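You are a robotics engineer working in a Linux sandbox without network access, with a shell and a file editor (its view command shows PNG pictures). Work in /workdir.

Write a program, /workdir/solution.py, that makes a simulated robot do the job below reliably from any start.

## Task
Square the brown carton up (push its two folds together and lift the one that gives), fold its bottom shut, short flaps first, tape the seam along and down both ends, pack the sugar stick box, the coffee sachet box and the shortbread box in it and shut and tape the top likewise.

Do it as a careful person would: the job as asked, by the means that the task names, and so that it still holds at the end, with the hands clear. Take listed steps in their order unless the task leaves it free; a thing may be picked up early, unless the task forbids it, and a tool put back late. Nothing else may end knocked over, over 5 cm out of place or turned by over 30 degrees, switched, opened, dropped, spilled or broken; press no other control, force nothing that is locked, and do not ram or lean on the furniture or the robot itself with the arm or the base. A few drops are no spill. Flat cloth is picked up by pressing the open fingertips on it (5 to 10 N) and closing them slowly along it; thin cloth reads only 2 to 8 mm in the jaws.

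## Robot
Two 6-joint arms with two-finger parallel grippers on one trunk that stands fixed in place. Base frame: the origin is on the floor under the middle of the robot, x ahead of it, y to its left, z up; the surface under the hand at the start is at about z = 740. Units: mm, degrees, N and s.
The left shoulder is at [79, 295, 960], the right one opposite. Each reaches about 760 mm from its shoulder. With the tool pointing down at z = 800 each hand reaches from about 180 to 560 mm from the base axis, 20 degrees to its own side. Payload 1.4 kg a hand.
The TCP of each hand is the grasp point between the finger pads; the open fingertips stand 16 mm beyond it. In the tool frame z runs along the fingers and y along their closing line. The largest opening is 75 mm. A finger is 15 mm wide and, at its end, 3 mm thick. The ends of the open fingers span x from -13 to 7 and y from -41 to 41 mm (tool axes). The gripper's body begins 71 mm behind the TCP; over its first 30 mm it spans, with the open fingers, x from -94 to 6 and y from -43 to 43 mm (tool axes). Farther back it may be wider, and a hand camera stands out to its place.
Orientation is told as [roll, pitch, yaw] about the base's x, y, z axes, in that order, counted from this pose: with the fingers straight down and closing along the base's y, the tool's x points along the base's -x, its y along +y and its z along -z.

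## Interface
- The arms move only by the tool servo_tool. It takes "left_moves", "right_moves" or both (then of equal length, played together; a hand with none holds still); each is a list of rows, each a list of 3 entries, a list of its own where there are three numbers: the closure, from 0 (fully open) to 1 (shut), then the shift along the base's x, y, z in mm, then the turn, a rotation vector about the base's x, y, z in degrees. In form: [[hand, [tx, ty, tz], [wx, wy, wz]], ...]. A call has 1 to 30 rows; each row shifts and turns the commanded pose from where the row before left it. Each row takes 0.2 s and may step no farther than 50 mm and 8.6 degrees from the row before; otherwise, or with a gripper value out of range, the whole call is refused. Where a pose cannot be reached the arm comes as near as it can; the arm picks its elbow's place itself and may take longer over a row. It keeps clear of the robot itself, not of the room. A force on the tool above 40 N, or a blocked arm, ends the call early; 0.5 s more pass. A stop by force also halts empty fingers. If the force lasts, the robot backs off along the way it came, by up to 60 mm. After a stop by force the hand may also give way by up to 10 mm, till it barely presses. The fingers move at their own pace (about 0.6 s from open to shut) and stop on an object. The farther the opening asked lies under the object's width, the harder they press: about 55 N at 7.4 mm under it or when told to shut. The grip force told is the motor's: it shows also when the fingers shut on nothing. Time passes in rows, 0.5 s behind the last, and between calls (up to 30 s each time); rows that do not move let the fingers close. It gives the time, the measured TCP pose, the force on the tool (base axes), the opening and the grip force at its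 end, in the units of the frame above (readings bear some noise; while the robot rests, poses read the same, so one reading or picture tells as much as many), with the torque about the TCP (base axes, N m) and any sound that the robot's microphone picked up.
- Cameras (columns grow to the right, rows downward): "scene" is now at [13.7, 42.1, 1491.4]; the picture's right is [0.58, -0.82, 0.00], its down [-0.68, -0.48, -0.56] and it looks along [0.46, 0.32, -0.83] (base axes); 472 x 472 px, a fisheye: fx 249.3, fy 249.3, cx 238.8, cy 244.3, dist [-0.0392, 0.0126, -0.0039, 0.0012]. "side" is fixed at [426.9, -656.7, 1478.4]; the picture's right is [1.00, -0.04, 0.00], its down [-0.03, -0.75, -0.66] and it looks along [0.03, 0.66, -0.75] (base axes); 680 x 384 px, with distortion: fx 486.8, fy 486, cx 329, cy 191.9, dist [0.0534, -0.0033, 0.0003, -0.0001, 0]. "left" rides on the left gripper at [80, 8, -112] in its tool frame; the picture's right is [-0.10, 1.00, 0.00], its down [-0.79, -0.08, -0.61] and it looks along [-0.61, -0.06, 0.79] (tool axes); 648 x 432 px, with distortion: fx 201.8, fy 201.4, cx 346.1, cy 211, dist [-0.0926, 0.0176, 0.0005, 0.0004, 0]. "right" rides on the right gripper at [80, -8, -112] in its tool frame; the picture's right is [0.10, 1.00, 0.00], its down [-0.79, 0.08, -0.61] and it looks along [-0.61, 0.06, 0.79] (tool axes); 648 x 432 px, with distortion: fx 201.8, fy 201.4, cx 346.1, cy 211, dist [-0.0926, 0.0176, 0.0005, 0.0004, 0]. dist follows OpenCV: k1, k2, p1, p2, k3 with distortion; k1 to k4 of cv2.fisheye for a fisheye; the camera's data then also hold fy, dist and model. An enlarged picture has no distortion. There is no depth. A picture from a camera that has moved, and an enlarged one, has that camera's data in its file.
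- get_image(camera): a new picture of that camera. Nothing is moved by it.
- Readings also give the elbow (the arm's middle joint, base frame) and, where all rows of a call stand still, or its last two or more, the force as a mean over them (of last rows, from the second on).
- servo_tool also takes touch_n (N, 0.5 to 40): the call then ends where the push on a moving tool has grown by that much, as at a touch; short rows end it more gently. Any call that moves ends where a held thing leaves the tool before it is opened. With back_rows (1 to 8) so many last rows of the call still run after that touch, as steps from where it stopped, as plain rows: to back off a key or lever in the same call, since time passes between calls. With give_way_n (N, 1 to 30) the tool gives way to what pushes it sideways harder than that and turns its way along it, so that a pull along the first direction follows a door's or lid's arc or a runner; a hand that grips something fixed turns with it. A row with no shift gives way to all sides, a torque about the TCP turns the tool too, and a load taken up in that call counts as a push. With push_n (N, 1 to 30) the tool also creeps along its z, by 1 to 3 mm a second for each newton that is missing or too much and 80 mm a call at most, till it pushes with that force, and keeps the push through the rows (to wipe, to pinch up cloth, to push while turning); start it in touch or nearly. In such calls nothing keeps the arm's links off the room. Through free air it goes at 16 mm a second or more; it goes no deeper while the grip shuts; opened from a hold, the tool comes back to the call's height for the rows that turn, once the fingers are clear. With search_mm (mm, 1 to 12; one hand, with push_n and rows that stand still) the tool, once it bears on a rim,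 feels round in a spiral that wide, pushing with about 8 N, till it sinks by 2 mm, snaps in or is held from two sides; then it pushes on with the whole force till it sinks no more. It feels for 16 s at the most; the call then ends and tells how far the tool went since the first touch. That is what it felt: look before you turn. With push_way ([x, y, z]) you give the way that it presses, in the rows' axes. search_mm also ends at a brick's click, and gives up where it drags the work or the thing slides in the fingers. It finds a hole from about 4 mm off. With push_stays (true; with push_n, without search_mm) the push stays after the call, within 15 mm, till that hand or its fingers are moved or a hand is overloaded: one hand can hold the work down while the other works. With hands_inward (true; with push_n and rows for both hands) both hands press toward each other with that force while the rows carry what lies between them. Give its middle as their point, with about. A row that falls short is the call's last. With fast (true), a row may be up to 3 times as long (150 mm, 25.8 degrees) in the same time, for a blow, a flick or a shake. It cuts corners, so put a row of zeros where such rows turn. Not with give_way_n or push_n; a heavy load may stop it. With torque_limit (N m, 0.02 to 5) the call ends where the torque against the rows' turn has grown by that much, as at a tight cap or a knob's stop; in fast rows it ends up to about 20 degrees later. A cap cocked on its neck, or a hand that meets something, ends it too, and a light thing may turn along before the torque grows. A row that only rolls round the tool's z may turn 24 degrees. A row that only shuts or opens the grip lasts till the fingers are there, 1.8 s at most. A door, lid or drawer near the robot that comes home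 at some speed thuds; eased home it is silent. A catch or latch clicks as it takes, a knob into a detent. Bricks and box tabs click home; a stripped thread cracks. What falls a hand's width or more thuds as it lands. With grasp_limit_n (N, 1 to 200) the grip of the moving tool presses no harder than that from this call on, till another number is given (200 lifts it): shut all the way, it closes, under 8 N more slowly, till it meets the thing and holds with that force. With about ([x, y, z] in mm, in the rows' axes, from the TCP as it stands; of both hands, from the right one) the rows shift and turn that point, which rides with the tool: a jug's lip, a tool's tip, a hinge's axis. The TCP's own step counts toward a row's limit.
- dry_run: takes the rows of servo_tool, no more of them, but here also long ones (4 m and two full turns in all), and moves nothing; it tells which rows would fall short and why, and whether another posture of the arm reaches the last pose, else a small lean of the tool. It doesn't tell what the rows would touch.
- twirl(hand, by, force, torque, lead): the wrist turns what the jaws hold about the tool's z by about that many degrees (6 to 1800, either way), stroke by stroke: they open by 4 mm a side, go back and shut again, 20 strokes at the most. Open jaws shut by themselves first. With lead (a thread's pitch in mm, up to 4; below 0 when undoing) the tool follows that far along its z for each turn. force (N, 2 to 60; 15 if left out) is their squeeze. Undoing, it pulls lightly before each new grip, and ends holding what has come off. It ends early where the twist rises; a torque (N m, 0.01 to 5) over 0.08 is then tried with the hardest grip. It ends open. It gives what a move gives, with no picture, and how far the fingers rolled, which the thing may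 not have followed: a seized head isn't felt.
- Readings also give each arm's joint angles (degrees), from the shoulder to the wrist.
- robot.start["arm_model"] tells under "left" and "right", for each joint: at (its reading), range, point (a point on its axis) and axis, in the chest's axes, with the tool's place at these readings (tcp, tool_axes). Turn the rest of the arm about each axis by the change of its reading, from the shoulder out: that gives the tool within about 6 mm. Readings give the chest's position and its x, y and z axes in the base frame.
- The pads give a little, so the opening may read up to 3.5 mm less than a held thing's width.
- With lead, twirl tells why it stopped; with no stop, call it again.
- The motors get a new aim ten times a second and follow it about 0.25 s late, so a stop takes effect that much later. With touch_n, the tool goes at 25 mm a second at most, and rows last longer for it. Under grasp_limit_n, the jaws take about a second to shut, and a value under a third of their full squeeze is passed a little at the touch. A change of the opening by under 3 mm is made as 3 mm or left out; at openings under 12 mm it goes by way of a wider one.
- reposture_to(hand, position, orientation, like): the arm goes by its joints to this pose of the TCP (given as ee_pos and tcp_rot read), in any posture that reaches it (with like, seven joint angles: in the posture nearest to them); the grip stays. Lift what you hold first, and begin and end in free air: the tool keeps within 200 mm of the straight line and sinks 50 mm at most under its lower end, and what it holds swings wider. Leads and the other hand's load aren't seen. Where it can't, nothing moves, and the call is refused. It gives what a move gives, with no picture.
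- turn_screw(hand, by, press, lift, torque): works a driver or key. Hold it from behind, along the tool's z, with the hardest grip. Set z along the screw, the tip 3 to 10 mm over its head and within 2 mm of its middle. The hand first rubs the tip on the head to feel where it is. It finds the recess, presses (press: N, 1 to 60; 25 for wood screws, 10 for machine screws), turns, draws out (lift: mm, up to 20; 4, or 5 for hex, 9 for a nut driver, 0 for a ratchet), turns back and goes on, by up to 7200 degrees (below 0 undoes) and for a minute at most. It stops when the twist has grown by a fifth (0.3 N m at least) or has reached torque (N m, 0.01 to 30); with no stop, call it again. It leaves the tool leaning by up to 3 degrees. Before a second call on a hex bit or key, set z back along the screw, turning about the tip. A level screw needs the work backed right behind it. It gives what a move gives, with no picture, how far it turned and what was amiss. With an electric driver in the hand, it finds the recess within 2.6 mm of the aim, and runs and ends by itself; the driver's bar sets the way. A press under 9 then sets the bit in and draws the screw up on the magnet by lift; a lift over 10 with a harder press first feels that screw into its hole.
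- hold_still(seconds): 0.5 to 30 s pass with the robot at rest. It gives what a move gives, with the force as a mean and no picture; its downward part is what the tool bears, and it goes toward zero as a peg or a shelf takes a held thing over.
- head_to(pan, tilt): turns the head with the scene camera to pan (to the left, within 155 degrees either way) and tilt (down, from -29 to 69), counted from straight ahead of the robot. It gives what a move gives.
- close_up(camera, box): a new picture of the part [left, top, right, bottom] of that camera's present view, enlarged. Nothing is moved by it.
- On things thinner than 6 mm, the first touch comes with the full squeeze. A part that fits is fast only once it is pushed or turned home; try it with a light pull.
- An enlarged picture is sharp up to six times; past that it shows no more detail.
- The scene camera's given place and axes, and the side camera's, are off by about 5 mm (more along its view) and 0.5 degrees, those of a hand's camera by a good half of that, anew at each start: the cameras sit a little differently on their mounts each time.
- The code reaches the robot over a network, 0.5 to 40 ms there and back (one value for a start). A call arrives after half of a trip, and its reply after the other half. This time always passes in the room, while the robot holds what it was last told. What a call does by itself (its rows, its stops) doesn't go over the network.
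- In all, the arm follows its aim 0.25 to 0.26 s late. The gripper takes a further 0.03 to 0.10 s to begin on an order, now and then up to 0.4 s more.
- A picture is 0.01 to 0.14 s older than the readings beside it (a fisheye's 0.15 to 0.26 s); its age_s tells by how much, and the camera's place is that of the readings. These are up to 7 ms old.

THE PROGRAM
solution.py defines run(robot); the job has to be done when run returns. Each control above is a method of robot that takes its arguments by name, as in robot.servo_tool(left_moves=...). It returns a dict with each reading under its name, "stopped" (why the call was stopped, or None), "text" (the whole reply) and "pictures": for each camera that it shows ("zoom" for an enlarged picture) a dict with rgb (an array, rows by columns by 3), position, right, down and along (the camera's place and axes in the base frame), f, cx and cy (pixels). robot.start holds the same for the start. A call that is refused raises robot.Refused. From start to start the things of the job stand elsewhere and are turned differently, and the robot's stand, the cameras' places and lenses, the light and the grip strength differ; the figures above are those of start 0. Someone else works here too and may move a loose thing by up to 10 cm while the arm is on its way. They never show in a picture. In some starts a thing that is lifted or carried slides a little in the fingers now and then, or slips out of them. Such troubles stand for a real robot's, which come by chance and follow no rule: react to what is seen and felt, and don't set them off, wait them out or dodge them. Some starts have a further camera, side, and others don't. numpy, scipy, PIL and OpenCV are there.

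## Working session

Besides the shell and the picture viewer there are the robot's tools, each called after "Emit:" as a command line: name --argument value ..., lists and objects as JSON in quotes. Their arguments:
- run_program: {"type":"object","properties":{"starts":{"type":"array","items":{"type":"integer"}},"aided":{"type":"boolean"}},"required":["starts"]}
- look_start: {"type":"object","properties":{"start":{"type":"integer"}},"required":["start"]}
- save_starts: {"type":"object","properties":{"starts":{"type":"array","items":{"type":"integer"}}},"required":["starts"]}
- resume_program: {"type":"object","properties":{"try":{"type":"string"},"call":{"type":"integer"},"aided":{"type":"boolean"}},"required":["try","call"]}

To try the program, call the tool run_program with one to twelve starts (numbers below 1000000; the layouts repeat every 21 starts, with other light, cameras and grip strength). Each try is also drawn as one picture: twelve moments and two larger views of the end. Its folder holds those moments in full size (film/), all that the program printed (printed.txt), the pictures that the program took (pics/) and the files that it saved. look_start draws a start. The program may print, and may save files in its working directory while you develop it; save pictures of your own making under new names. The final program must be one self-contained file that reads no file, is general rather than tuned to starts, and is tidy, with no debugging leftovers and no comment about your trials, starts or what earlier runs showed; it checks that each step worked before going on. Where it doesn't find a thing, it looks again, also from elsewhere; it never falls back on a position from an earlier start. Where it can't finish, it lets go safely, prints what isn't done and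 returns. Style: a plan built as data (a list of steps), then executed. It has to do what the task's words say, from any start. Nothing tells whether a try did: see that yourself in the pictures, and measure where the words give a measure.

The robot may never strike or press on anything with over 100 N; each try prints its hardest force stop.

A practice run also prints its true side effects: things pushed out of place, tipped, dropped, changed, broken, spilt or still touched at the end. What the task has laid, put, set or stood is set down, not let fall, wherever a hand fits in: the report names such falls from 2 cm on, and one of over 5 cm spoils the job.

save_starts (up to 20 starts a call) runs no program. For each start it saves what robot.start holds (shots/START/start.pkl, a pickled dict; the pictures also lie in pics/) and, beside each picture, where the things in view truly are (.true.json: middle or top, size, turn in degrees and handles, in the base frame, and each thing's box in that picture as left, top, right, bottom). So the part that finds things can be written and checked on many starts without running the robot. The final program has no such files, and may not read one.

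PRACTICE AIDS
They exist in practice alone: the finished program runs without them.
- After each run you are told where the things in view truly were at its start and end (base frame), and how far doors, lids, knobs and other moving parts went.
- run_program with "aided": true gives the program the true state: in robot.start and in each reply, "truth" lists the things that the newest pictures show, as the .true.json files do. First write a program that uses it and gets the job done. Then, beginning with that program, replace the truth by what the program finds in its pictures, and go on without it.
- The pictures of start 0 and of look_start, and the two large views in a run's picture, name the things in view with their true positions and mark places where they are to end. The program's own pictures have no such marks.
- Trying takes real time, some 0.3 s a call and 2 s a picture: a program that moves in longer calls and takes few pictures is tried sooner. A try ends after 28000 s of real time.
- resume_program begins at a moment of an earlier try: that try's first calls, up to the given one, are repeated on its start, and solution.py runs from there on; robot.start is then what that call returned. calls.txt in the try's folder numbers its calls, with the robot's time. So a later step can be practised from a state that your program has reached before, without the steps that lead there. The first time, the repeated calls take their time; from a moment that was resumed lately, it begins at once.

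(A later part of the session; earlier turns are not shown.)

```bash
cd /workdir && cat src/b_arms.py src/c_things.py
```

```text
# ---------------------------------------------------------------- the arms

JOINT_LOW = np.array([-148, -88, 14, -88, 2, -118.0])
JOINT_HIGH = np.array([173, 118, 175, 88, 178, 118.0])
JOINT_STIFFNESS = np.array([80, 80, 80, 15, 12, 10.0])
UPPER_ARM, FOREARM, WRIST_LINK = 264.0, np.array([245.0, 0.0, 60.0]), 74.0
WRIST_TO_TCP = np.array([44.0, 0.0, 166.3])
FLANGE = np.array([[0, 0, 1.0], [0, 1, 0], [-1, 0, 0]])
SHELF = Box(np.array([0, 0, 835.0]), np.eye(3), np.array([310, 1000, 44]))
TABLE_TOP = Box(np.array([700, 0, TABLE - 50]), np.eye(3), np.array([1040, 3000, 100]))


class Arm:
    """Kinematics, softness and bulk of one arm, and what it was last told."""

    def __init__(self, side):
        self.side, self.sign = side, -1 if side == 'left' else 1
        self.base = np.array([60, -300.0 * self.sign, 960])
        self.pose = self.aim = None
        self.load = np.zeros((0, 4))
        self.weight = 0.0
        self.mass_centre = np.zeros(3)

    def chain(self, q):
        """The TCP's place and axes, and each joint's place and axis."""
        R = rot(Z, self.sign * q[0])
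        places, axes = [self.base, self.base + R @ [20, 0, 0]], [self.sign * Z] + [R[:, 1]] * 3
        for angle, link in ((q[1], UPPER_ARM * Z), (q[2] - 90, FOREARM), (q[3], WRIST_LINK * X)):
            R = R @ rot(Y, angle)
            places.append(places[-1] + R @ link)
        axes.append(-self.sign * R[:, 2])
        R = R @ rot(Z, -self.sign * (q[4] - 90))
        axes.append(self.sign * R[:, 0])
        R = R @ rot(X, self.sign * q[5]) @ FLANGE
        return places[-1] + R @ WRIST_TO_TCP, R, np.array(places + places[-1:]), np.array(axes)

    def joints(self, pose):
        """Joint angles for a pose; beyond reach, the elbow's angle falls below its range."""
        wrist = pose.p - pose.R @ WRIST_TO_TCP - self.base
        swing = heading(wrist)
        M = rot(Z, -swing) @ pose.R @ FLANGE.T
        pitch = wrapped(np.degrees(np.arctan2(-M[2, 0], M[0, 0])) - 60) + 60
        c, s = cos_sin(pitch)
        out, up = np.hypot(*wrist[:2]) - 20 - WRIST_LINK * c, wrist[2] + WRIST_LINK * s
        fore, span = np.linalg.norm(FOREARM), np.hypot(out, up)
        bend = np.arccos(np.clip((span ** 2 - UPPER_ARM ** 2 - fore ** 2) / (2 * UPPER_ARM * fore), -1, 1))
        lift = np.degrees(np.arctan2(out, up) - np.arctan2(fore * np.sin(bend), UPPER_ARM + fore * np.cos(bend)))
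        elbow = np.degrees(bend + np.arctan2(FOREARM[2], FOREARM[0])) - max(0.0, span - UPPER_ARM - fore)
        return np.array([self.sign * swing, lift, elbow, pitch + 90 - lift - elbow,
                         90 - self.sign * np.degrees(np.arcsin(np.clip(M[1, 0], -1, 1))),
                         self.sign * np.degrees(np.arctan2(-M[1, 2], M[1, 1]))])

    def margin(self, pose):
        """Degrees left to the nearest joint limit."""
        q = self.joints(pose)
        return np.minimum(q - JOINT_LOW, JOINT_HIGH - q).min()

    def command(self, pose):
        """The aim beyond a pose that makes the soft joints exert the pose's wrench there."""
        q = self.joints(pose)
        if self.margin(pose) < 0:
            raise Trouble(f'the {self.side} hand cannot reach {pose.p.round()}')
        _, _, places, axes = self.chain(q)
        torque = (axes * (pose.wrench[3:] + np.cross((pose.p - places) / 1000, pose.wrench[:3]))).sum(1)
        q = np.clip(q + np.degrees(torque / JOINT_STIFFNESS), JOINT_LOW + 1, JOINT_HIGH - 1)
        return Pose(*self.chain(q)[:2], pose.grip)

    def firmly(self, pose, direction, most=22.0, stretch=88.0):
        """A pose that pushes as hard as the arm can without counting as blocked."""
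        give = np.linalg.norm(self.command(pose.pushing(10 * direction)).p - pose.p) / 10
        return pose.pushing(direction * min(most, stretch / give))

    def bearing(self, pose):
        return pose.pushing(self.weight * Z, self.mass_centre)

    def eased(self, pose, spot=np.zeros(3), spare=8.0):
        """The pose, tilted outward about a spot of the hand as far as it takes to reach it."""
        axis = np.cross(pose.p - self.base, Z)
        options = [placed(pose.p + pose.R @ spot, rot(axis, tilt) @ pose.R, spot, pose.grip) for tilt in range(0, 60, 2)]
        return next((option for option in options if self.margin(option) > spare), pose)

    def balls(self, q, grip):
        """Balls (x, y, z, radius) that cover the hand, its load and the arm."""
        p, R, places, _ = self.chain(q)
        half = JAWS * (1 - grip) / 2
        finger = [(0, 1, 9, 8), (-8, 3, -8, 13), (-4, 4, -33, 12), (-35, 6, -33, 19), (-4, 4, -58, 12),
                  (-45, 5, -58, 21), (-80, 3, -60, 13)]
        hand = [(x, side * (half + y), z, r) for x, y, z, r in finger for side in (-1, 1)]
        hand += [(x, y, -86, 20) for x in (-78, -44, -10) for y in (-27, 0, 27)]
        hand += [(-44, 0, -130, 33), (88, -8 * self.sign, -122, 21), (35, 0, -130, 14)]
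        hand = np.r_[np.array(hand, float), self.load]
        elbow, bend, wrist = places[2:5]
        links = [(*wrist, 45), (*bend, 45)] + [(*(bend + (elbow - bend) * k), 42) for k in (.25, .5, .75, 1)]
        return np.r_[np.c_[p + hand[:, :3] @ R.T, hand[:, 3]], links]

    def clearance(self, path, grip, boxes, others):
        """Least gap between the arm at each of some joint angles and boxes or other balls."""
        balls = np.array([self.balls(q, grip) for q in path])
        centres, radii = balls[..., :3], balls[..., 3]
        offset = centres - self.base
        column = np.hypot(np.maximum(np.hypot(offset[..., 0], offset[..., 1]) - 62, 0), np.maximum(offset[..., 2] - 30, 0))
        gaps = [column] + [box.distance(centres) for box in [SHELF, TABLE_TOP, *boxes]]
        gaps.append((np.linalg.norm(centres[:, :, None] - others[:, :3], axis=-1) - others[:, 3]).min(-1) - 25)
        return (np.min(gaps, 0) - radii).min(1)


def joint_line(start, end, step=4.0):
    return np.linspace(start, end, int(abs((end - start) * [2, 2, 1.5, 1, 1, .7]).max() / step) + 2)


def find_route(start, end, clear):
    """Joint angles from start to end, by a few random detours if the direct way is not clear."""
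    if clear(start, end):
        return [start, end]
    random = np.random.default_rng(0)
    trees = [[[start]], [[end]]]
    for attempt in range(600):
        grown, other = trees[attempt % 2], trees[1 - attempt % 2]
        branch = grown[random.integers(len(grown)) if attempt % 4 > 1 else 0]
        aim = other[0][0] if random.random() < .5 else branch[-1]
        via = branch[-1] + (aim - branch[-1]) * random.random() + random.normal(size=6) * random.uniform(4, 25)
        via = np.clip(via, JOINT_LOW + 8, JOINT_HIGH - 8)
        if not clear(branch[-1], via):
            continue
        grown.append(branch + [via])
        for meeting in sorted(other, key=lambda b: np.linalg.norm(b[-1] - via))[:2]:
            if clear(via, meeting[-1]):
                route = (grown[-1] + meeting[::-1])[::1 if attempt % 2 == 0 else -1]
                for i in range(len(route) - 2, 0, -1):
                    if clear(route[i - 1], route[i + 1]):
                        del route[i]
                return route
    return None


class Body:
    """Moves the two arms and keeps the latest readings."""

    def __init__(self, robot):
        self.robot, self.reading, self.sounds = robot, robot.start, ''
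        self.left, self.right = self.arms = Arm('left'), Arm('right')
        for arm in self.arms:
            self.resync(arm, 1 - self.opening(arm) / JAWS)

    def call(self, name, **arguments):
        reply = getattr(self.robot, name)(**arguments)
        if 'left_ee_pos' in reply:
            self.reading = reply
        self.sounds += ''.join(line for line in reply['text'].split('\n') if 'heard' in line)
        return reply

    def opening(self, arm):
        return self.reading[arm.side + '_grip_width']

    def measured(self, arm):
        R = Rotation.from_euler('xyz', self.reading[arm.side + '_tcp_rot'], degrees=True).as_matrix() @ DOWN
        return Pose(np.array(self.reading[arm.side + '_ee_pos'], float), R, 1 - self.opening(arm) / JAWS)

    def resync(self, arm, grip):
        arm.pose = arm.aim = self.measured(arm).gripping(float(np.clip(grip, 0, 1)))

    def wait(self, seconds):
        self.call('hold_still', seconds=seconds)

    def play(self, paths, step, turn, options):
        """Play the lists of poses in paths together; gives why it ended early, if it did, and at which pose."""
        rows, aims, stage = {arm: [] for arm in paths}, {arm: [arm.aim] for arm in paths}, []
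        for i in range(max(map(len, paths.values()))):
            goals = {arm: arm.command(path[min(i, len(path) - 1)]) for arm, path in paths.items()}
            steps = {arm: (goal.p - aims[arm][-1].p, turn_between(aims[arm][-1].R, goal.R)) for arm, goal in goals.items()}
            count = int(max(max(np.linalg.norm(d) / step, np.linalg.norm(w) / turn) for d, w in steps.values())) + 1
            stage += [i] * count
            for arm, (d, w) in steps.items():
                for _ in range(count):
                    rows[arm].append([float(goals[arm].grip), (d / count).tolist(), (w / count).tolist()])
                    aims[arm].append(Pose(aims[arm][-1].p + d / count, turned(w / count) @ aims[arm][-1].R, goals[arm].grip))
        for first in range(0, len(stage), 30):
            reply = self.call('servo_tool', **{arm.side + '_moves': rows[arm][first:first + 30] for arm in paths}, **options)
            row = re.search(r'row (\d+)', reply['stopped'] or '')
            last = min(first + (int(row[1]) if row else 30), len(stage))
            for arm in paths:
                arm.aim = aims[arm][last]
            if reply['stopped'] or 'out of reach' in reply['text']:
                for arm in self.arms if reply['stopped'] else paths:
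                    self.resync(arm, arm.aim.grip)
                return reply['stopped'] or 'a pose was out of reach', stage[last - 1]
        for arm, path in paths.items():
            arm.pose = path[-1]
        return None, None

    def move(self, paths, step=20.0, turn=7.0, **options):
        """Lead arms through their lists of poses. A stop relaxes both arms, so an idle one takes up its push again."""
        idle = {arm: [arm.pose] for arm in self.arms if arm not in paths and arm.pose.wrench.any()}
        reason, stage = self.play(paths, step, turn, options)
        if reason and idle:
            self.play(idle, 20, 7, {})
        if reason and 'force' in reason:
            reason, _ = self.play({arm: path[min(stage, len(path) - 1):] for arm, path in paths.items()}, step * .6, turn, options)
        if reason:
            raise (Slipped if 'left the tool' in reason else Trouble)(reason)

    def go(self, arm, *path, **options):
        self.move({arm: path}, **options)

    def route(self, arm, goal, boxes):
        """Poses that take an arm to a goal clear of the boxes and of the other arm."""
        other = self.arms[arm is self.left]
        others = np.r_[other.balls(other.joints(other.aim), other.aim.grip), other.balls(other.joints(other.pose), other.aim.grip)]
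        start, end = arm.joints(arm.pose), arm.joints(goal)
        if arm.margin(goal) < 0:
            raise Trouble(f'the {arm.side} hand cannot reach {goal.p.round()}')
        grip = min(arm.pose.grip, goal.grip)
        at_start, at_end = arm.clearance([start, end], grip, boxes, others)

        def clear(a, b):
            line = joint_line(a, b)
            need = np.minimum(at_start - 2 + abs(line - start).max(1) / 2, at_end - 2 + abs(line - end).max(1) / 2)
            return (arm.clearance(line, grip, boxes, others) > np.minimum(need, 22)).all()

        corners = find_route(start, end, clear)
        if corners is None:
            raise Trouble(f'no clear way for the {arm.side} hand')
        poses = [Pose(*arm.chain(q)[:2], goal.grip) for a, b in zip(corners, corners[1:]) for q in joint_line(a, b, 7)[1:]]
        return [arm.bearing(pose) for pose in poses]

    def travel(self, arm, goal, boxes):
        self.go(arm, *self.route(arm, goal, boxes), step=35, turn=8.4)


# ---------------------------------------------------------------- the goods and the tape gun

GOODS = {'sugar stick box': (125, 52, 36), 'coffee sachet box': (115, 54, 40), 'shortbread box': (135, 50, 34)}
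GOODS_WEIGHT = 2.2
GUN_SIZE = np.array([307, 125, 58.0])
GUN_GRIP, GUN_ROLLER, GUN_MASS = np.array([[-45, -19, 0], [141.5, -50.5, 0], [30, 0, -3]])
GUN_WEIGHT, ROLLER_RADIUS = 4.0, 12.0
GUN_BALLS = np.array([(37 + 26 * c, 9.5 + 26 * s, 0, 32) for c, s in map(cos_sin, range(0, 360, 60))]
                     + [(u, -19, 0, 17) for u in (-138, -108, -78)] + [(130, -40, 0, 28), (100, -30, 0, 30)])
FROM_BEHIND = rot(Y, -40) @ DOWN
FROM_AHEAD = rot(Y, -15) @ pointing(-Z, X)


def on_table(x, y, yaw, size):
    return Box(np.array([x, y, TABLE + size[2] / 2]), rot(Z, yaw), np.array(size, float))


def gun_grasp(gun, hold):
    return Pose(gun.centre + gun.axes @ GUN_GRIP, gun.axes @ hold)


def in_hand(points, hold):
    """Points of the gun in the axes of the hand that holds it."""
    return (points - GUN_GRIP) @ hold


def hanging(draw, lean):
    """The gun's axes, roller down, with its handle leaning toward the way it is drawn."""
    c, s = cos_sin(lean)
    u, v = -Z * c - draw * s, Z * s - draw * c
    return np.c_[u, v, np.cross(u, v)]
```

```bash
cd /workdir && sed -n 1,420p src/e_job.py
```

```text
# ---------------------------------------------------------------- the job

def close_to(pose, other, distance=10.0, angle=5.0):
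    return np.linalg.norm(pose.p - other.p) < distance and np.linalg.norm(turn_between(pose.R, other.R)) < angle


def wedge(carton, pitch, lean):
    """Fingers coming down from over the carton's left end, closing across it."""
    return rot(carton.a, pitch) @ rot(carton.n, -lean) @ pointing(-Z, -carton.a)


def on_left_flap(carton, angle, force=0.0, gap=0.0):
    radius, pitch, lean, swing = lookup(angle, [(30, 69, 16, 38, 16), (60, 65, 14, 38, 12), (90, 62, 8, 35, 5), (120, 64, 2, 30, 0), (150, 70, 0, 26, 0)])
    return pressing(carton.flap('left'), angle, radius, 0 * Z, rot(Z, swing) @ wedge(carton, pitch, lean), force, gap, 0.75)


def on_right_flap(carton, angle, force=0.0, gap=0.0):
    tilt, offset = lookup(angle, [(20, 34, 36), (100, 26, 44)])
    return pressing(carton.flap('right'), angle, 62, offset * carton.n, tilted(carton.yaw + 105, tilt, -30), force, gap)


def on_front_flap(carton, angle, force=0.0, gap=0.0):
    return pressing(carton.flap('front'), angle, 58, 60 * carton.a, tilted(carton.yaw + 115, 42), force, gap)


def on_back_flap(carton, angle, force=0.0, gap=0.0):
    """Open jaws, the farther finger on the back flap and the nearer one over the front flap."""
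    flap, radius, spot = carton.flap('back'), np.interp(angle, (30, 90), (62, 48)), np.array([0, 38, 14.0])
    point = flap.hinge - 75 * carton.a + radius * flap.along(angle) + (4 + gap) * flap.outward(angle)
    return placed(point, wedge(carton, 0, 52), spot, OPEN).pushing(-flap.outward(angle) * force * 72 / radius, spot)


def over_both_flaps(carton):
    return placed(carton.on_top(-75, 0, 7), wedge(carton, -4, 42), grip=OPEN)


def by_long_flap(carton, side, angle=0.0):
    offset, slant = (-94, 66) if side == 'front' else (-86, 60)
    return pinching(carton.flap(side), angle, offset * carton.a, slant * carton.a)


def by_handle(carton, angle=0.0):
    """The grasp on the back flap by which the open carton is held and carried."""
    return pinching(carton.flap('back'), angle, -30 * carton.a, 55 * carton.a)


def by_right_flap(carton, angle=0.0):
    return pinching(carton.flap('right'), angle, 0 * Z, 35 * carton.n)


def box_grasp(box, way, lean):
    """Jaws across a box, the fingers leaning along it, one way or the other."""
    along = way * box.axes[:, 0]
    R = rot(np.cross(Z, along), -lean) @ pointing(-Z, -along)
    return Pose(box.centre + (box.size[2] / 2 - 8) * Z - 8 * along, R, OPEN)


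def dragging(arm, point, force=0 * Z):
    """One fingertip of the parted jaws on top of a thing, the arm stretched as need be."""
    R, spot = tilted(heading(point - arm.base), 25, -55 * arm.sign), TIP + [0, 17 * arm.sign, 0]
    return arm.eased(placed(point, R, spot, 0.6), spot, 12).pushing(force, spot)


STATION = (420.0, -55.0, -45.0)
PACKING_LEAN = 18
# where each box goes: across the carton, height over its floor, and how far the hand leans off the wall
PACKING = {'sugar stick box': (37, 0, 8), 'coffee sachet box': (-37, 0, -8), 'shortbread box': (-14, 39, 0)}


class Job:
    def __init__(self, robot):
        self.body = Body(robot)
        self.left, self.right = self.body.arms
        self.go, self.move = self.body.go, self.body.move
        self.eyes = Eyes(self.body)
        self.carton = self.gun = self.gun_home = self.gun_in_hand = self.room = self.station = None
        self.goods, self.packed = {}, {}

    # ------------------------------------------------------------ looking and getting there

    def obstacles(self):
        things = [self.gun, *self.goods.values(), *(self.room.fixtures if self.room else [])]
        return [box for box in things if box is not None] + (self.carton.panels() if self.carton else [])

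    def travel(self, arm, goal):
        self.body.travel(arm, goal, self.obstacles())

    def park(self, *arms):
        for arm in arms or self.body.arms:
            goal = Pose(np.array([260, -520.0 * arm.sign, 980]), tilted(-25 * arm.sign, 25), OPEN)
            if not close_to(arm.pose, goal):
                self.travel(arm, goal)

    def see_carton(self):
        self.carton = self.eyes.carton(self.carton)
        return self.carton

    def see_gun(self):
        self.gun = self.eyes.gun(self.gun)
        return self.gun

    def see_goods(self):
        self.goods = self.eyes.goods([name for name in GOODS if name not in self.packed], self.goods)
        return self.goods

    def approach(self, see, poses):
        """Bring hands to their poses by a thing, and follow it if it has been moved meanwhile."""
        for _ in range(5):
            thing = see()
            behind = {arm: pose for arm, pose in poses(thing).items() if not close_to(arm.pose, pose, 15, 7)}
            if not behind:
                return thing
            for arm, pose in behind.items():
                self.travel(arm, pose)
        raise Trouble('the thing does not stay in its place')

    def together(self, stages, **options):
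        """Lead both hands through stages, each of which has a pose for either."""
        self.move({arm: [stage[arm] for stage in stages] for arm in self.body.arms}, **options)

    def settle(self, arm, pose):
        """Correct the aim until the hand has really got to a pose; gives the correction."""
        shift = np.zeros(3)
        for _ in range(3):
            self.go(arm, pose.shifted(shift), step=12)
            error = pose.p - self.body.measured(arm).p
            if np.linalg.norm(error) < 4:
                break
            if np.linalg.norm(error) > 30:
                raise Trouble(f'the {arm.side} hand is held back')
            shift = shift + error
        return shift

    # ------------------------------------------------------------ holding flaps

    def shut_on_flap(self, arm, *path):
        try:
            self.go(arm, *path, grasp_limit_n=200)
        except Slipped:
            self.go(arm, path[-1], step=10)
        if not 1.2 < self.body.opening(arm) < 6:
            raise Trouble(f'the {arm.side} hand has not got the flap')

    def take_flap(self, arm, pose):
        self.go(arm, pose.backed(70).gripping(OPEN), pose.gripping(OPEN))
        self.shut_on_flap(arm, pose.gripping(HALF), pose)

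    def leave_flap(self, arm, back=80):
        pose = arm.pose.relaxed().gripping(0.55)
        self.go(arm, arm.pose.relaxed(), pose, pose, pose.backed(back))

    def bend(self, arm, grasp, start, end):
        self.go(arm, *[grasp(angle) for angle in np.linspace(start, end, 6)[1:]], turn=4.5)

    def push_flap(self, arm, touch, start, end):
        """Push a flap over, making up for lag, while the other hand holds the carton against the push."""
        base = self.body.arms[arm is self.left]
        holding, shift = base.pose, np.zeros(3)
        rest = self.body.measured(base).p
        self.go(arm, touch(start, 0, 4), step=8)
        for angle in np.linspace(start, end, round((end - start) / 14) + 1):
            pose = touch(angle, np.interp(angle, (0, 12, 60, 90), (3, 7, 6.5, 5)))
            against = holding.pushing(pose.wrench[:3] * [-1, -1, 0], holding.R.T @ (pose.p + pose.R @ TIP - holding.p))
            self.move({arm: [pose.shifted(shift)], base: [against]}, step=10)
            lag = pose.p - self.body.measured(arm).p + self.body.measured(base).p - rest
            if np.linalg.norm(lag) > 35:
                raise Trouble('the flap is stuck')
            shift = shift + 0.6 * lag if angle < 75 else 0.7 * shift
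        self.go(base, holding)

    # ------------------------------------------------------------ steps

    def survey(self):
        self.park()
        self.room = self.eyes.room()
        self.see_carton()
        self.see_goods()
        self.gun_home = self.see_gun()
        self.station = Carton(max(STATION[0], self.room.front + 110), *STATION[1:])

    def best_grasp(self, box, leans, others):
        """The way and lean at which the left hand takes a box best, or None."""
        left, rated = self.left, []
        for way, lean in ((way, lean) for lean in leans for way in (1, -1)):
            pose = box_grasp(box, way, lean)
            reach = min(left.margin(pose.shifted(height * Z)) for height in (0, 70))
            if reach > 6:
                room = left.clearance([left.joints(pose)], OPEN, others, np.array([[0, 0, 0, 0]]))[0]
                rated.append((min(reach, 20) + 3 * min(room, 6) - abs(lean - PACKING_LEAN) / 10, room, way, lean))
        return max(rated)[2:] if rated and max(rated)[1] > -6 else None

    def others(self, name):
        return [box for box in self.obstacles() if box is not self.goods[name]]

    def squaring_place(self):
        """The nearest place of the flat carton at which both hands have room to square it up."""
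        carton = self.carton
        return replace(carton, x=np.clip(carton.x, self.station.x - 10, self.station.x + 45),
                       y=np.clip(carton.y, -260, -140), yaw=np.clip(carton.yaw, -82, -76))

    def work_space(self):
        """Boxes that cover the table where the carton is going to be handled."""
        carton, boxes = self.carton, []
        if carton.corner < 60:
            place = self.squaring_place()
            stages = [carton.between(place, k) for k in (0, .5, 1)]
            boxes = [on_table(stage.x, stage.y, stage.yaw, (LENGTH + WIDTH + 20, 290, 100)) for stage in stages]
            boxes.append(on_table(*place.at(-LENGTH)[:2], place.yaw, (90, 110, 100)))
            carton = place.standing_at(place.at(-WIDTH / 2 - 14))
        stages = [carton.between(self.station, k) for k in (0, .5, 1)]
        return boxes + [on_table(stage.x, stage.y, stage.yaw, (LENGTH + 50, 280, 100)) for stage in stages]

    def well_placed(self, box, others):
        return (min(space.distance(box.points(4)).min() for space in self.work_space()) > 0
                and self.best_grasp(box, [PACKING_LEAN], others) is not None)

    def free_places(self, name):
        """Places for a box where it is out of the way and easy to take, the nearest first."""
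        box, others, places = self.goods[name], self.others(name), []
        for x in np.arange(self.room.front + 50, 600, 25):
            for y in np.arange(100, self.room.left - 50, 25):
                for yaw in (0, -45, -90, 45):
                    place = on_table(x, y, yaw, box.size)
                    roomy = on_table(x, y, yaw, box.size + [30, 75, 0]).points(5)
                    corners = place.points()
                    if (corners[:, 0].min() > self.room.front + 20 and corners[:, 1].max() < self.room.left - 20
                            and all(other.distance(roomy).min() > 0 for other in others)):
                        places.append(place)
        places.sort(key=lambda place: np.linalg.norm(place.centre - box.centre))
        return (place for place in places if self.well_placed(replace(place, size=place.size + [30, 30, 0]), others))

    def take_box(self, name, leans):
        """Lift a box with the left hand; gives the way and lean of the grasp."""
        left = self.left

        def grasp(goods):
            choice = self.best_grasp(goods[name], leans, self.others(name))
            if choice is None:
                raise Trouble(f'the {name} cannot be taken where it is')
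            return choice

        goods = self.approach(self.see_goods, lambda goods: {left: box_grasp(goods[name], *grasp(goods)).shifted(70 * Z)})
        box, choice = goods[name], grasp(goods)
        pose = box_grasp(box, *choice)
        self.go(left, pose.shifted(45 * Z), pose, step=14)
        self.go(left, pose.gripping(SHUT), grasp_limit_n=18)
        if abs(self.body.opening(left) + 2 - box.size[1]) > 6:
            self.go(left, pose, pose, pose.shifted(70 * Z))
            raise Trouble(f'the left hand has not got the {name}')
        balls = box.centre + np.outer((-40, 0, 40), box.axes[:, 0])
        left.load = np.c_[(balls - pose.p) @ pose.R, [28] * 3]
        left.weight, left.mass_centre = GOODS_WEIGHT, left.load[1, :3]
        del self.goods[name]
        self.go(left, left.bearing(pose.gripping(SHUT).shifted(70 * Z)), step=15)
        return choice

    def set_box_down(self, pose, width):
        left = self.left
        pose = pose.gripping(SHUT)
        shift = self.settle(left, left.bearing(pose.shifted(45 * Z)))
        self.go(left, left.bearing(pose.shifted(shift + 10 * Z)), pose.shifted(shift * [1, 1, 0] - 3 * Z), step=8)
        left.load, left.weight = np.zeros((0, 4)), 0.0
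        pose = pose.gripping(1 - (width + 11) / JAWS)
        self.go(left, pose, pose, pose.shifted(45 * Z), step=12)

    def carry_aside(self, name, place):
        left = self.left
        _, lean = self.take_box(name, (PACKING_LEAN, 30, 42, 6))
        poses = [box_grasp(place, way, lean) for way in (1, -1)]
        pose = max(poses, key=lambda pose: min(left.margin(pose), left.margin(pose.shifted(70 * Z))))
        self.travel(left, pose.gripping(SHUT).shifted(70 * Z))
        self.set_box_down(pose, place.size[1])
        self.goods[name] = place

    def drag_nearer(self, name):
        """Draw a box that is out of reach toward the left arm by a fingertip on its top."""
        def plan(goods):
            box, others, rated = goods[name], self.others(name), []
            for arm in self.body.arms:
                for way in (1, -1):
                    start = box.centre + way * (box.size[0] / 2 - 26) * box.axes[:, 0] + box.size[2] / 2 * Z
                    if min(arm.margin(dragging(arm, start + height * Z)) for height in (0, 50)) < 6:
                        continue
                    for direction in heading(self.left.base - start) + np.arange(-75, 76, 15):
                        for length in (60, 110, 160):
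                            end = start + length * toward(direction)
                            swept = on_table(*((start + end) / 2)[:2], direction, (length + 70, 70, 20)).points(6)
                            if arm.margin(dragging(arm, end)) > 6 and all(other.distance(swept).min() > 0 for other in others):
                                cost = max(np.linalg.norm((end - self.left.base)[:2]), 470) + length / 10
                                rated.append((cost - 20 * way * box.axes[:, 0] @ toward(direction), arm, start, end))
            if not rated:
                raise Trouble(f'the {name} is out of reach')
            return min(rated, key=lambda option: option[0])[1:]

        def waiting(goods):
            arm, start, _ = plan(goods)
            return {arm: dragging(arm, start + 50 * Z)}

        arm, start, end = plan(self.approach(self.see_goods, waiting))
        pull = -8 * Z + 3 * unit(end - start)
        self.go(arm, dragging(arm, start + 8 * Z), dragging(arm, start, -8 * Z), step=9)
        self.go(arm, *[dragging(arm, start + (end - start) * k, pull) for k in (.05, .3, .6, 1)], step=12)
        self.go(arm, dragging(arm, end), dragging(arm, end + 50 * Z))

    def tidy_goods(self):
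        """Move the goods that are in the carton's way or out of reach."""
        for _ in range(12):
            goods = self.see_goods()
            astray = [name for name, box in goods.items() if not self.well_placed(box, self.others(name))]
            if not astray:
                return
            astray.sort(key=lambda name: np.linalg.norm(goods[name].centre - self.left.base))
            name = next((name for name in astray if self.best_grasp(goods[name], (PACKING_LEAN, 30, 42, 6), self.others(name))), None)
            if name is None:
                self.drag_nearer(astray[0])
            else:
                place = next(self.free_places(name), None)
                if place is None:
                    raise Trouble(f'there is no room for the {name}')
                self.carry_aside(name, place)
            self.park()
        raise Trouble('the goods are not ready')

    def pack(self, name):
        left, (across, height, roll) = self.left, PACKING[name]
        self.take_box(name, [PACKING_LEAN])
        carton = self.see_carton()
        size, R = GOODS[name], wedge(carton, 0, PACKING_LEAN)

        def over(u, n, t, roll=0.0):
            return left.eased(Pose(carton.at(u, n, t), rot(carton.a, roll) @ R), spare=12)

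        depth = -SHORT_HINGE + BOARD / 2 + height + size[2] - 8 + abs(roll) * .45
        entry = [over(5, 0, 195), over(15, 0, 140), over(30, 0, 100), over(36, across * .5, depth + 65, roll * .5)]
        self.travel(left, entry[0])
        self.go(left, *map(left.bearing, entry[1:]), step=14)
        self.set_box_down(over(38, across, depth, roll), size[1])
        self.go(left, *[pose.gripping(left.pose.grip) for pose in entry[:0:-1]], over(5, 0, 175).gripping(left.pose.grip), step=16)
        self.packed[name] = True
        self.park()

    def slide_carton(self):
        """Slide the flat carton to its place under a fingertip of each hand."""
        def fingers(carton, height=0.0, press=0.0, goal=None):
            poses = {}
            for arm in self.body.arms:
                point = carton.at(120 * arm.sign) * [1, 1, 0]
                pull = 0 * Z if goal is None else goal.at(120 * arm.sign) * [1, 1, 0] - point
                poses[arm] = dragging(arm, point + (TABLE + 11 + height) * Z, 3 * pull / max(np.linalg.norm(pull), 10) - press * Z)
            return poses

        for _ in range(4):
            carton, place = self.see_carton(), self.squaring_place()
            if np.hypot(carton.x - place.x, carton.y - place.y) < 14 and abs(carton.yaw - place.yaw) < 3:
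                return
            carton = self.approach(self.see_carton, lambda carton: fingers(carton, 40))
            place = self.squaring_place()
            beyond = carton.between(place, 2)
            self.together([fingers(carton, 8), fingers(carton, 0, 8)], step=9)
            self.together([fingers(carton.between(place, k), 0, 8, beyond) for k in np.linspace(0, 1, 6)], step=10)
            self.together([fingers(place, 0, 8), fingers(place), fingers(place, 40)], step=12)
            self.carton = place
        raise Trouble('the carton does not come to its place')

    def square_up(self):
        """Push the two folds together, lift the one that gives, and crease the tube well past square."""
        left, right = self.left, self.right

        def hands(carton):
            """Where the left fold is to be pushed to, the finger that stops it there, and the one by the right fold."""
            a, away = carton.a, np.cross(Z, carton.a)
            reach = LENGTH / 2 + WIDTH / 2 * cos_sin(carton.corner)[0]
            stop = carton.at(-reach - 14) * [1, 1, 0] + TABLE * Z
            upright = pointing(-Z, -away)
            leaning = left.eased(touching(stop - 3 * a, -Z, rot(away, -32) @ upright), TIP, 14).R
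            return stop, touching(stop - 3 * a, -Z, leaning), touching(stop + (2 * reach + 36) * a, -Z, rot(away, -4) @ upright)

        def waiting(carton):
            _, backing, lifter = hands(carton)
            return {left: backing.shifted(35 * Z), right: lifter.shifted(35 * Z)}

        carton = self.approach(self.see_carton, waiting)
        a, away = carton.a, np.cross(Z, carton.a)
        stop, backing, lifter = hands(carton)
        R = lifter.R
        self.move({left: [backing.shifted(8 * Z), backing.pushing(-4 * Z), backing.pushing(-14 * Z)],
                   right: [lifter.shifted(8 * Z), lifter.pushing(-3 * Z)]}, step=8)
        backing = replace(backing, p=self.body.measured(left).p)
        lifter = lifter.shifted((self.body.measured(right).p - lifter.p) * Z)
        self.go(right, lifter.shifted(1.5 * Z), lifter.shifted(1.5 * Z - 31 * a).pushing(-4 * a), step=7)
        lifter = replace(lifter, p=self.body.measured(right).p * [1, 1, 0] + lifter.p * Z)
        spot = np.array([0, 5, 4.0])
        hinge = lifter.p + R @ spot - (WIDTH + 7) * a - 8.5 * Z
        for force, lift in ((12, 10), (18, 15), (23, 19), (26, 23), (26, 33)):
            self.move({left: [backing.pushing(0.7 * force * a - 14 * Z)] * 3,
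                       right: [lifter.shifted(lift * Z).pushing(-force * a, spot)] * 3}, step=10)

        def fold(angle):
            c, s = cos_sin(angle)
            return hinge + WIDTH * (a * c + Z * s)

        def squeeze(angle):
            return np.interp(angle, (15, 30, 45, 60, 90), (21, 14, 9, 5.5, 2.5))

        def raising(angle):
            axes = rot(a, np.interp(angle, (30, 90), (0, 26))) @ R
            return placed(fold(angle) + 2 * Z, axes, spot).pushing(unit(stop - fold(angle)) * squeeze(angle), spot)

        def raise_fold(angles):
            self.move({left: [backing.pushing(0.7 * squeeze(angle) * a - min(14, 4 + squeeze(angle)) * Z) for angle in angles],
                       right: [raising(angle) for angle in angles]}, step=12)

        def creasing(angle, share, down, side):
            axes = rot(a, 26 + 6 * share) @ rot(away, -41 * share + max(0, angle - 90) / 4) @ R
            contact = spot + share * np.array([0, 1, -6])
            place = fold(angle) + BOARD * cos_sin(angle)[1] * a + 2 * Z
            return placed(place, axes, contact).pushing(-side * cos_sin(angle)[1] * a - down * Z, contact)
```

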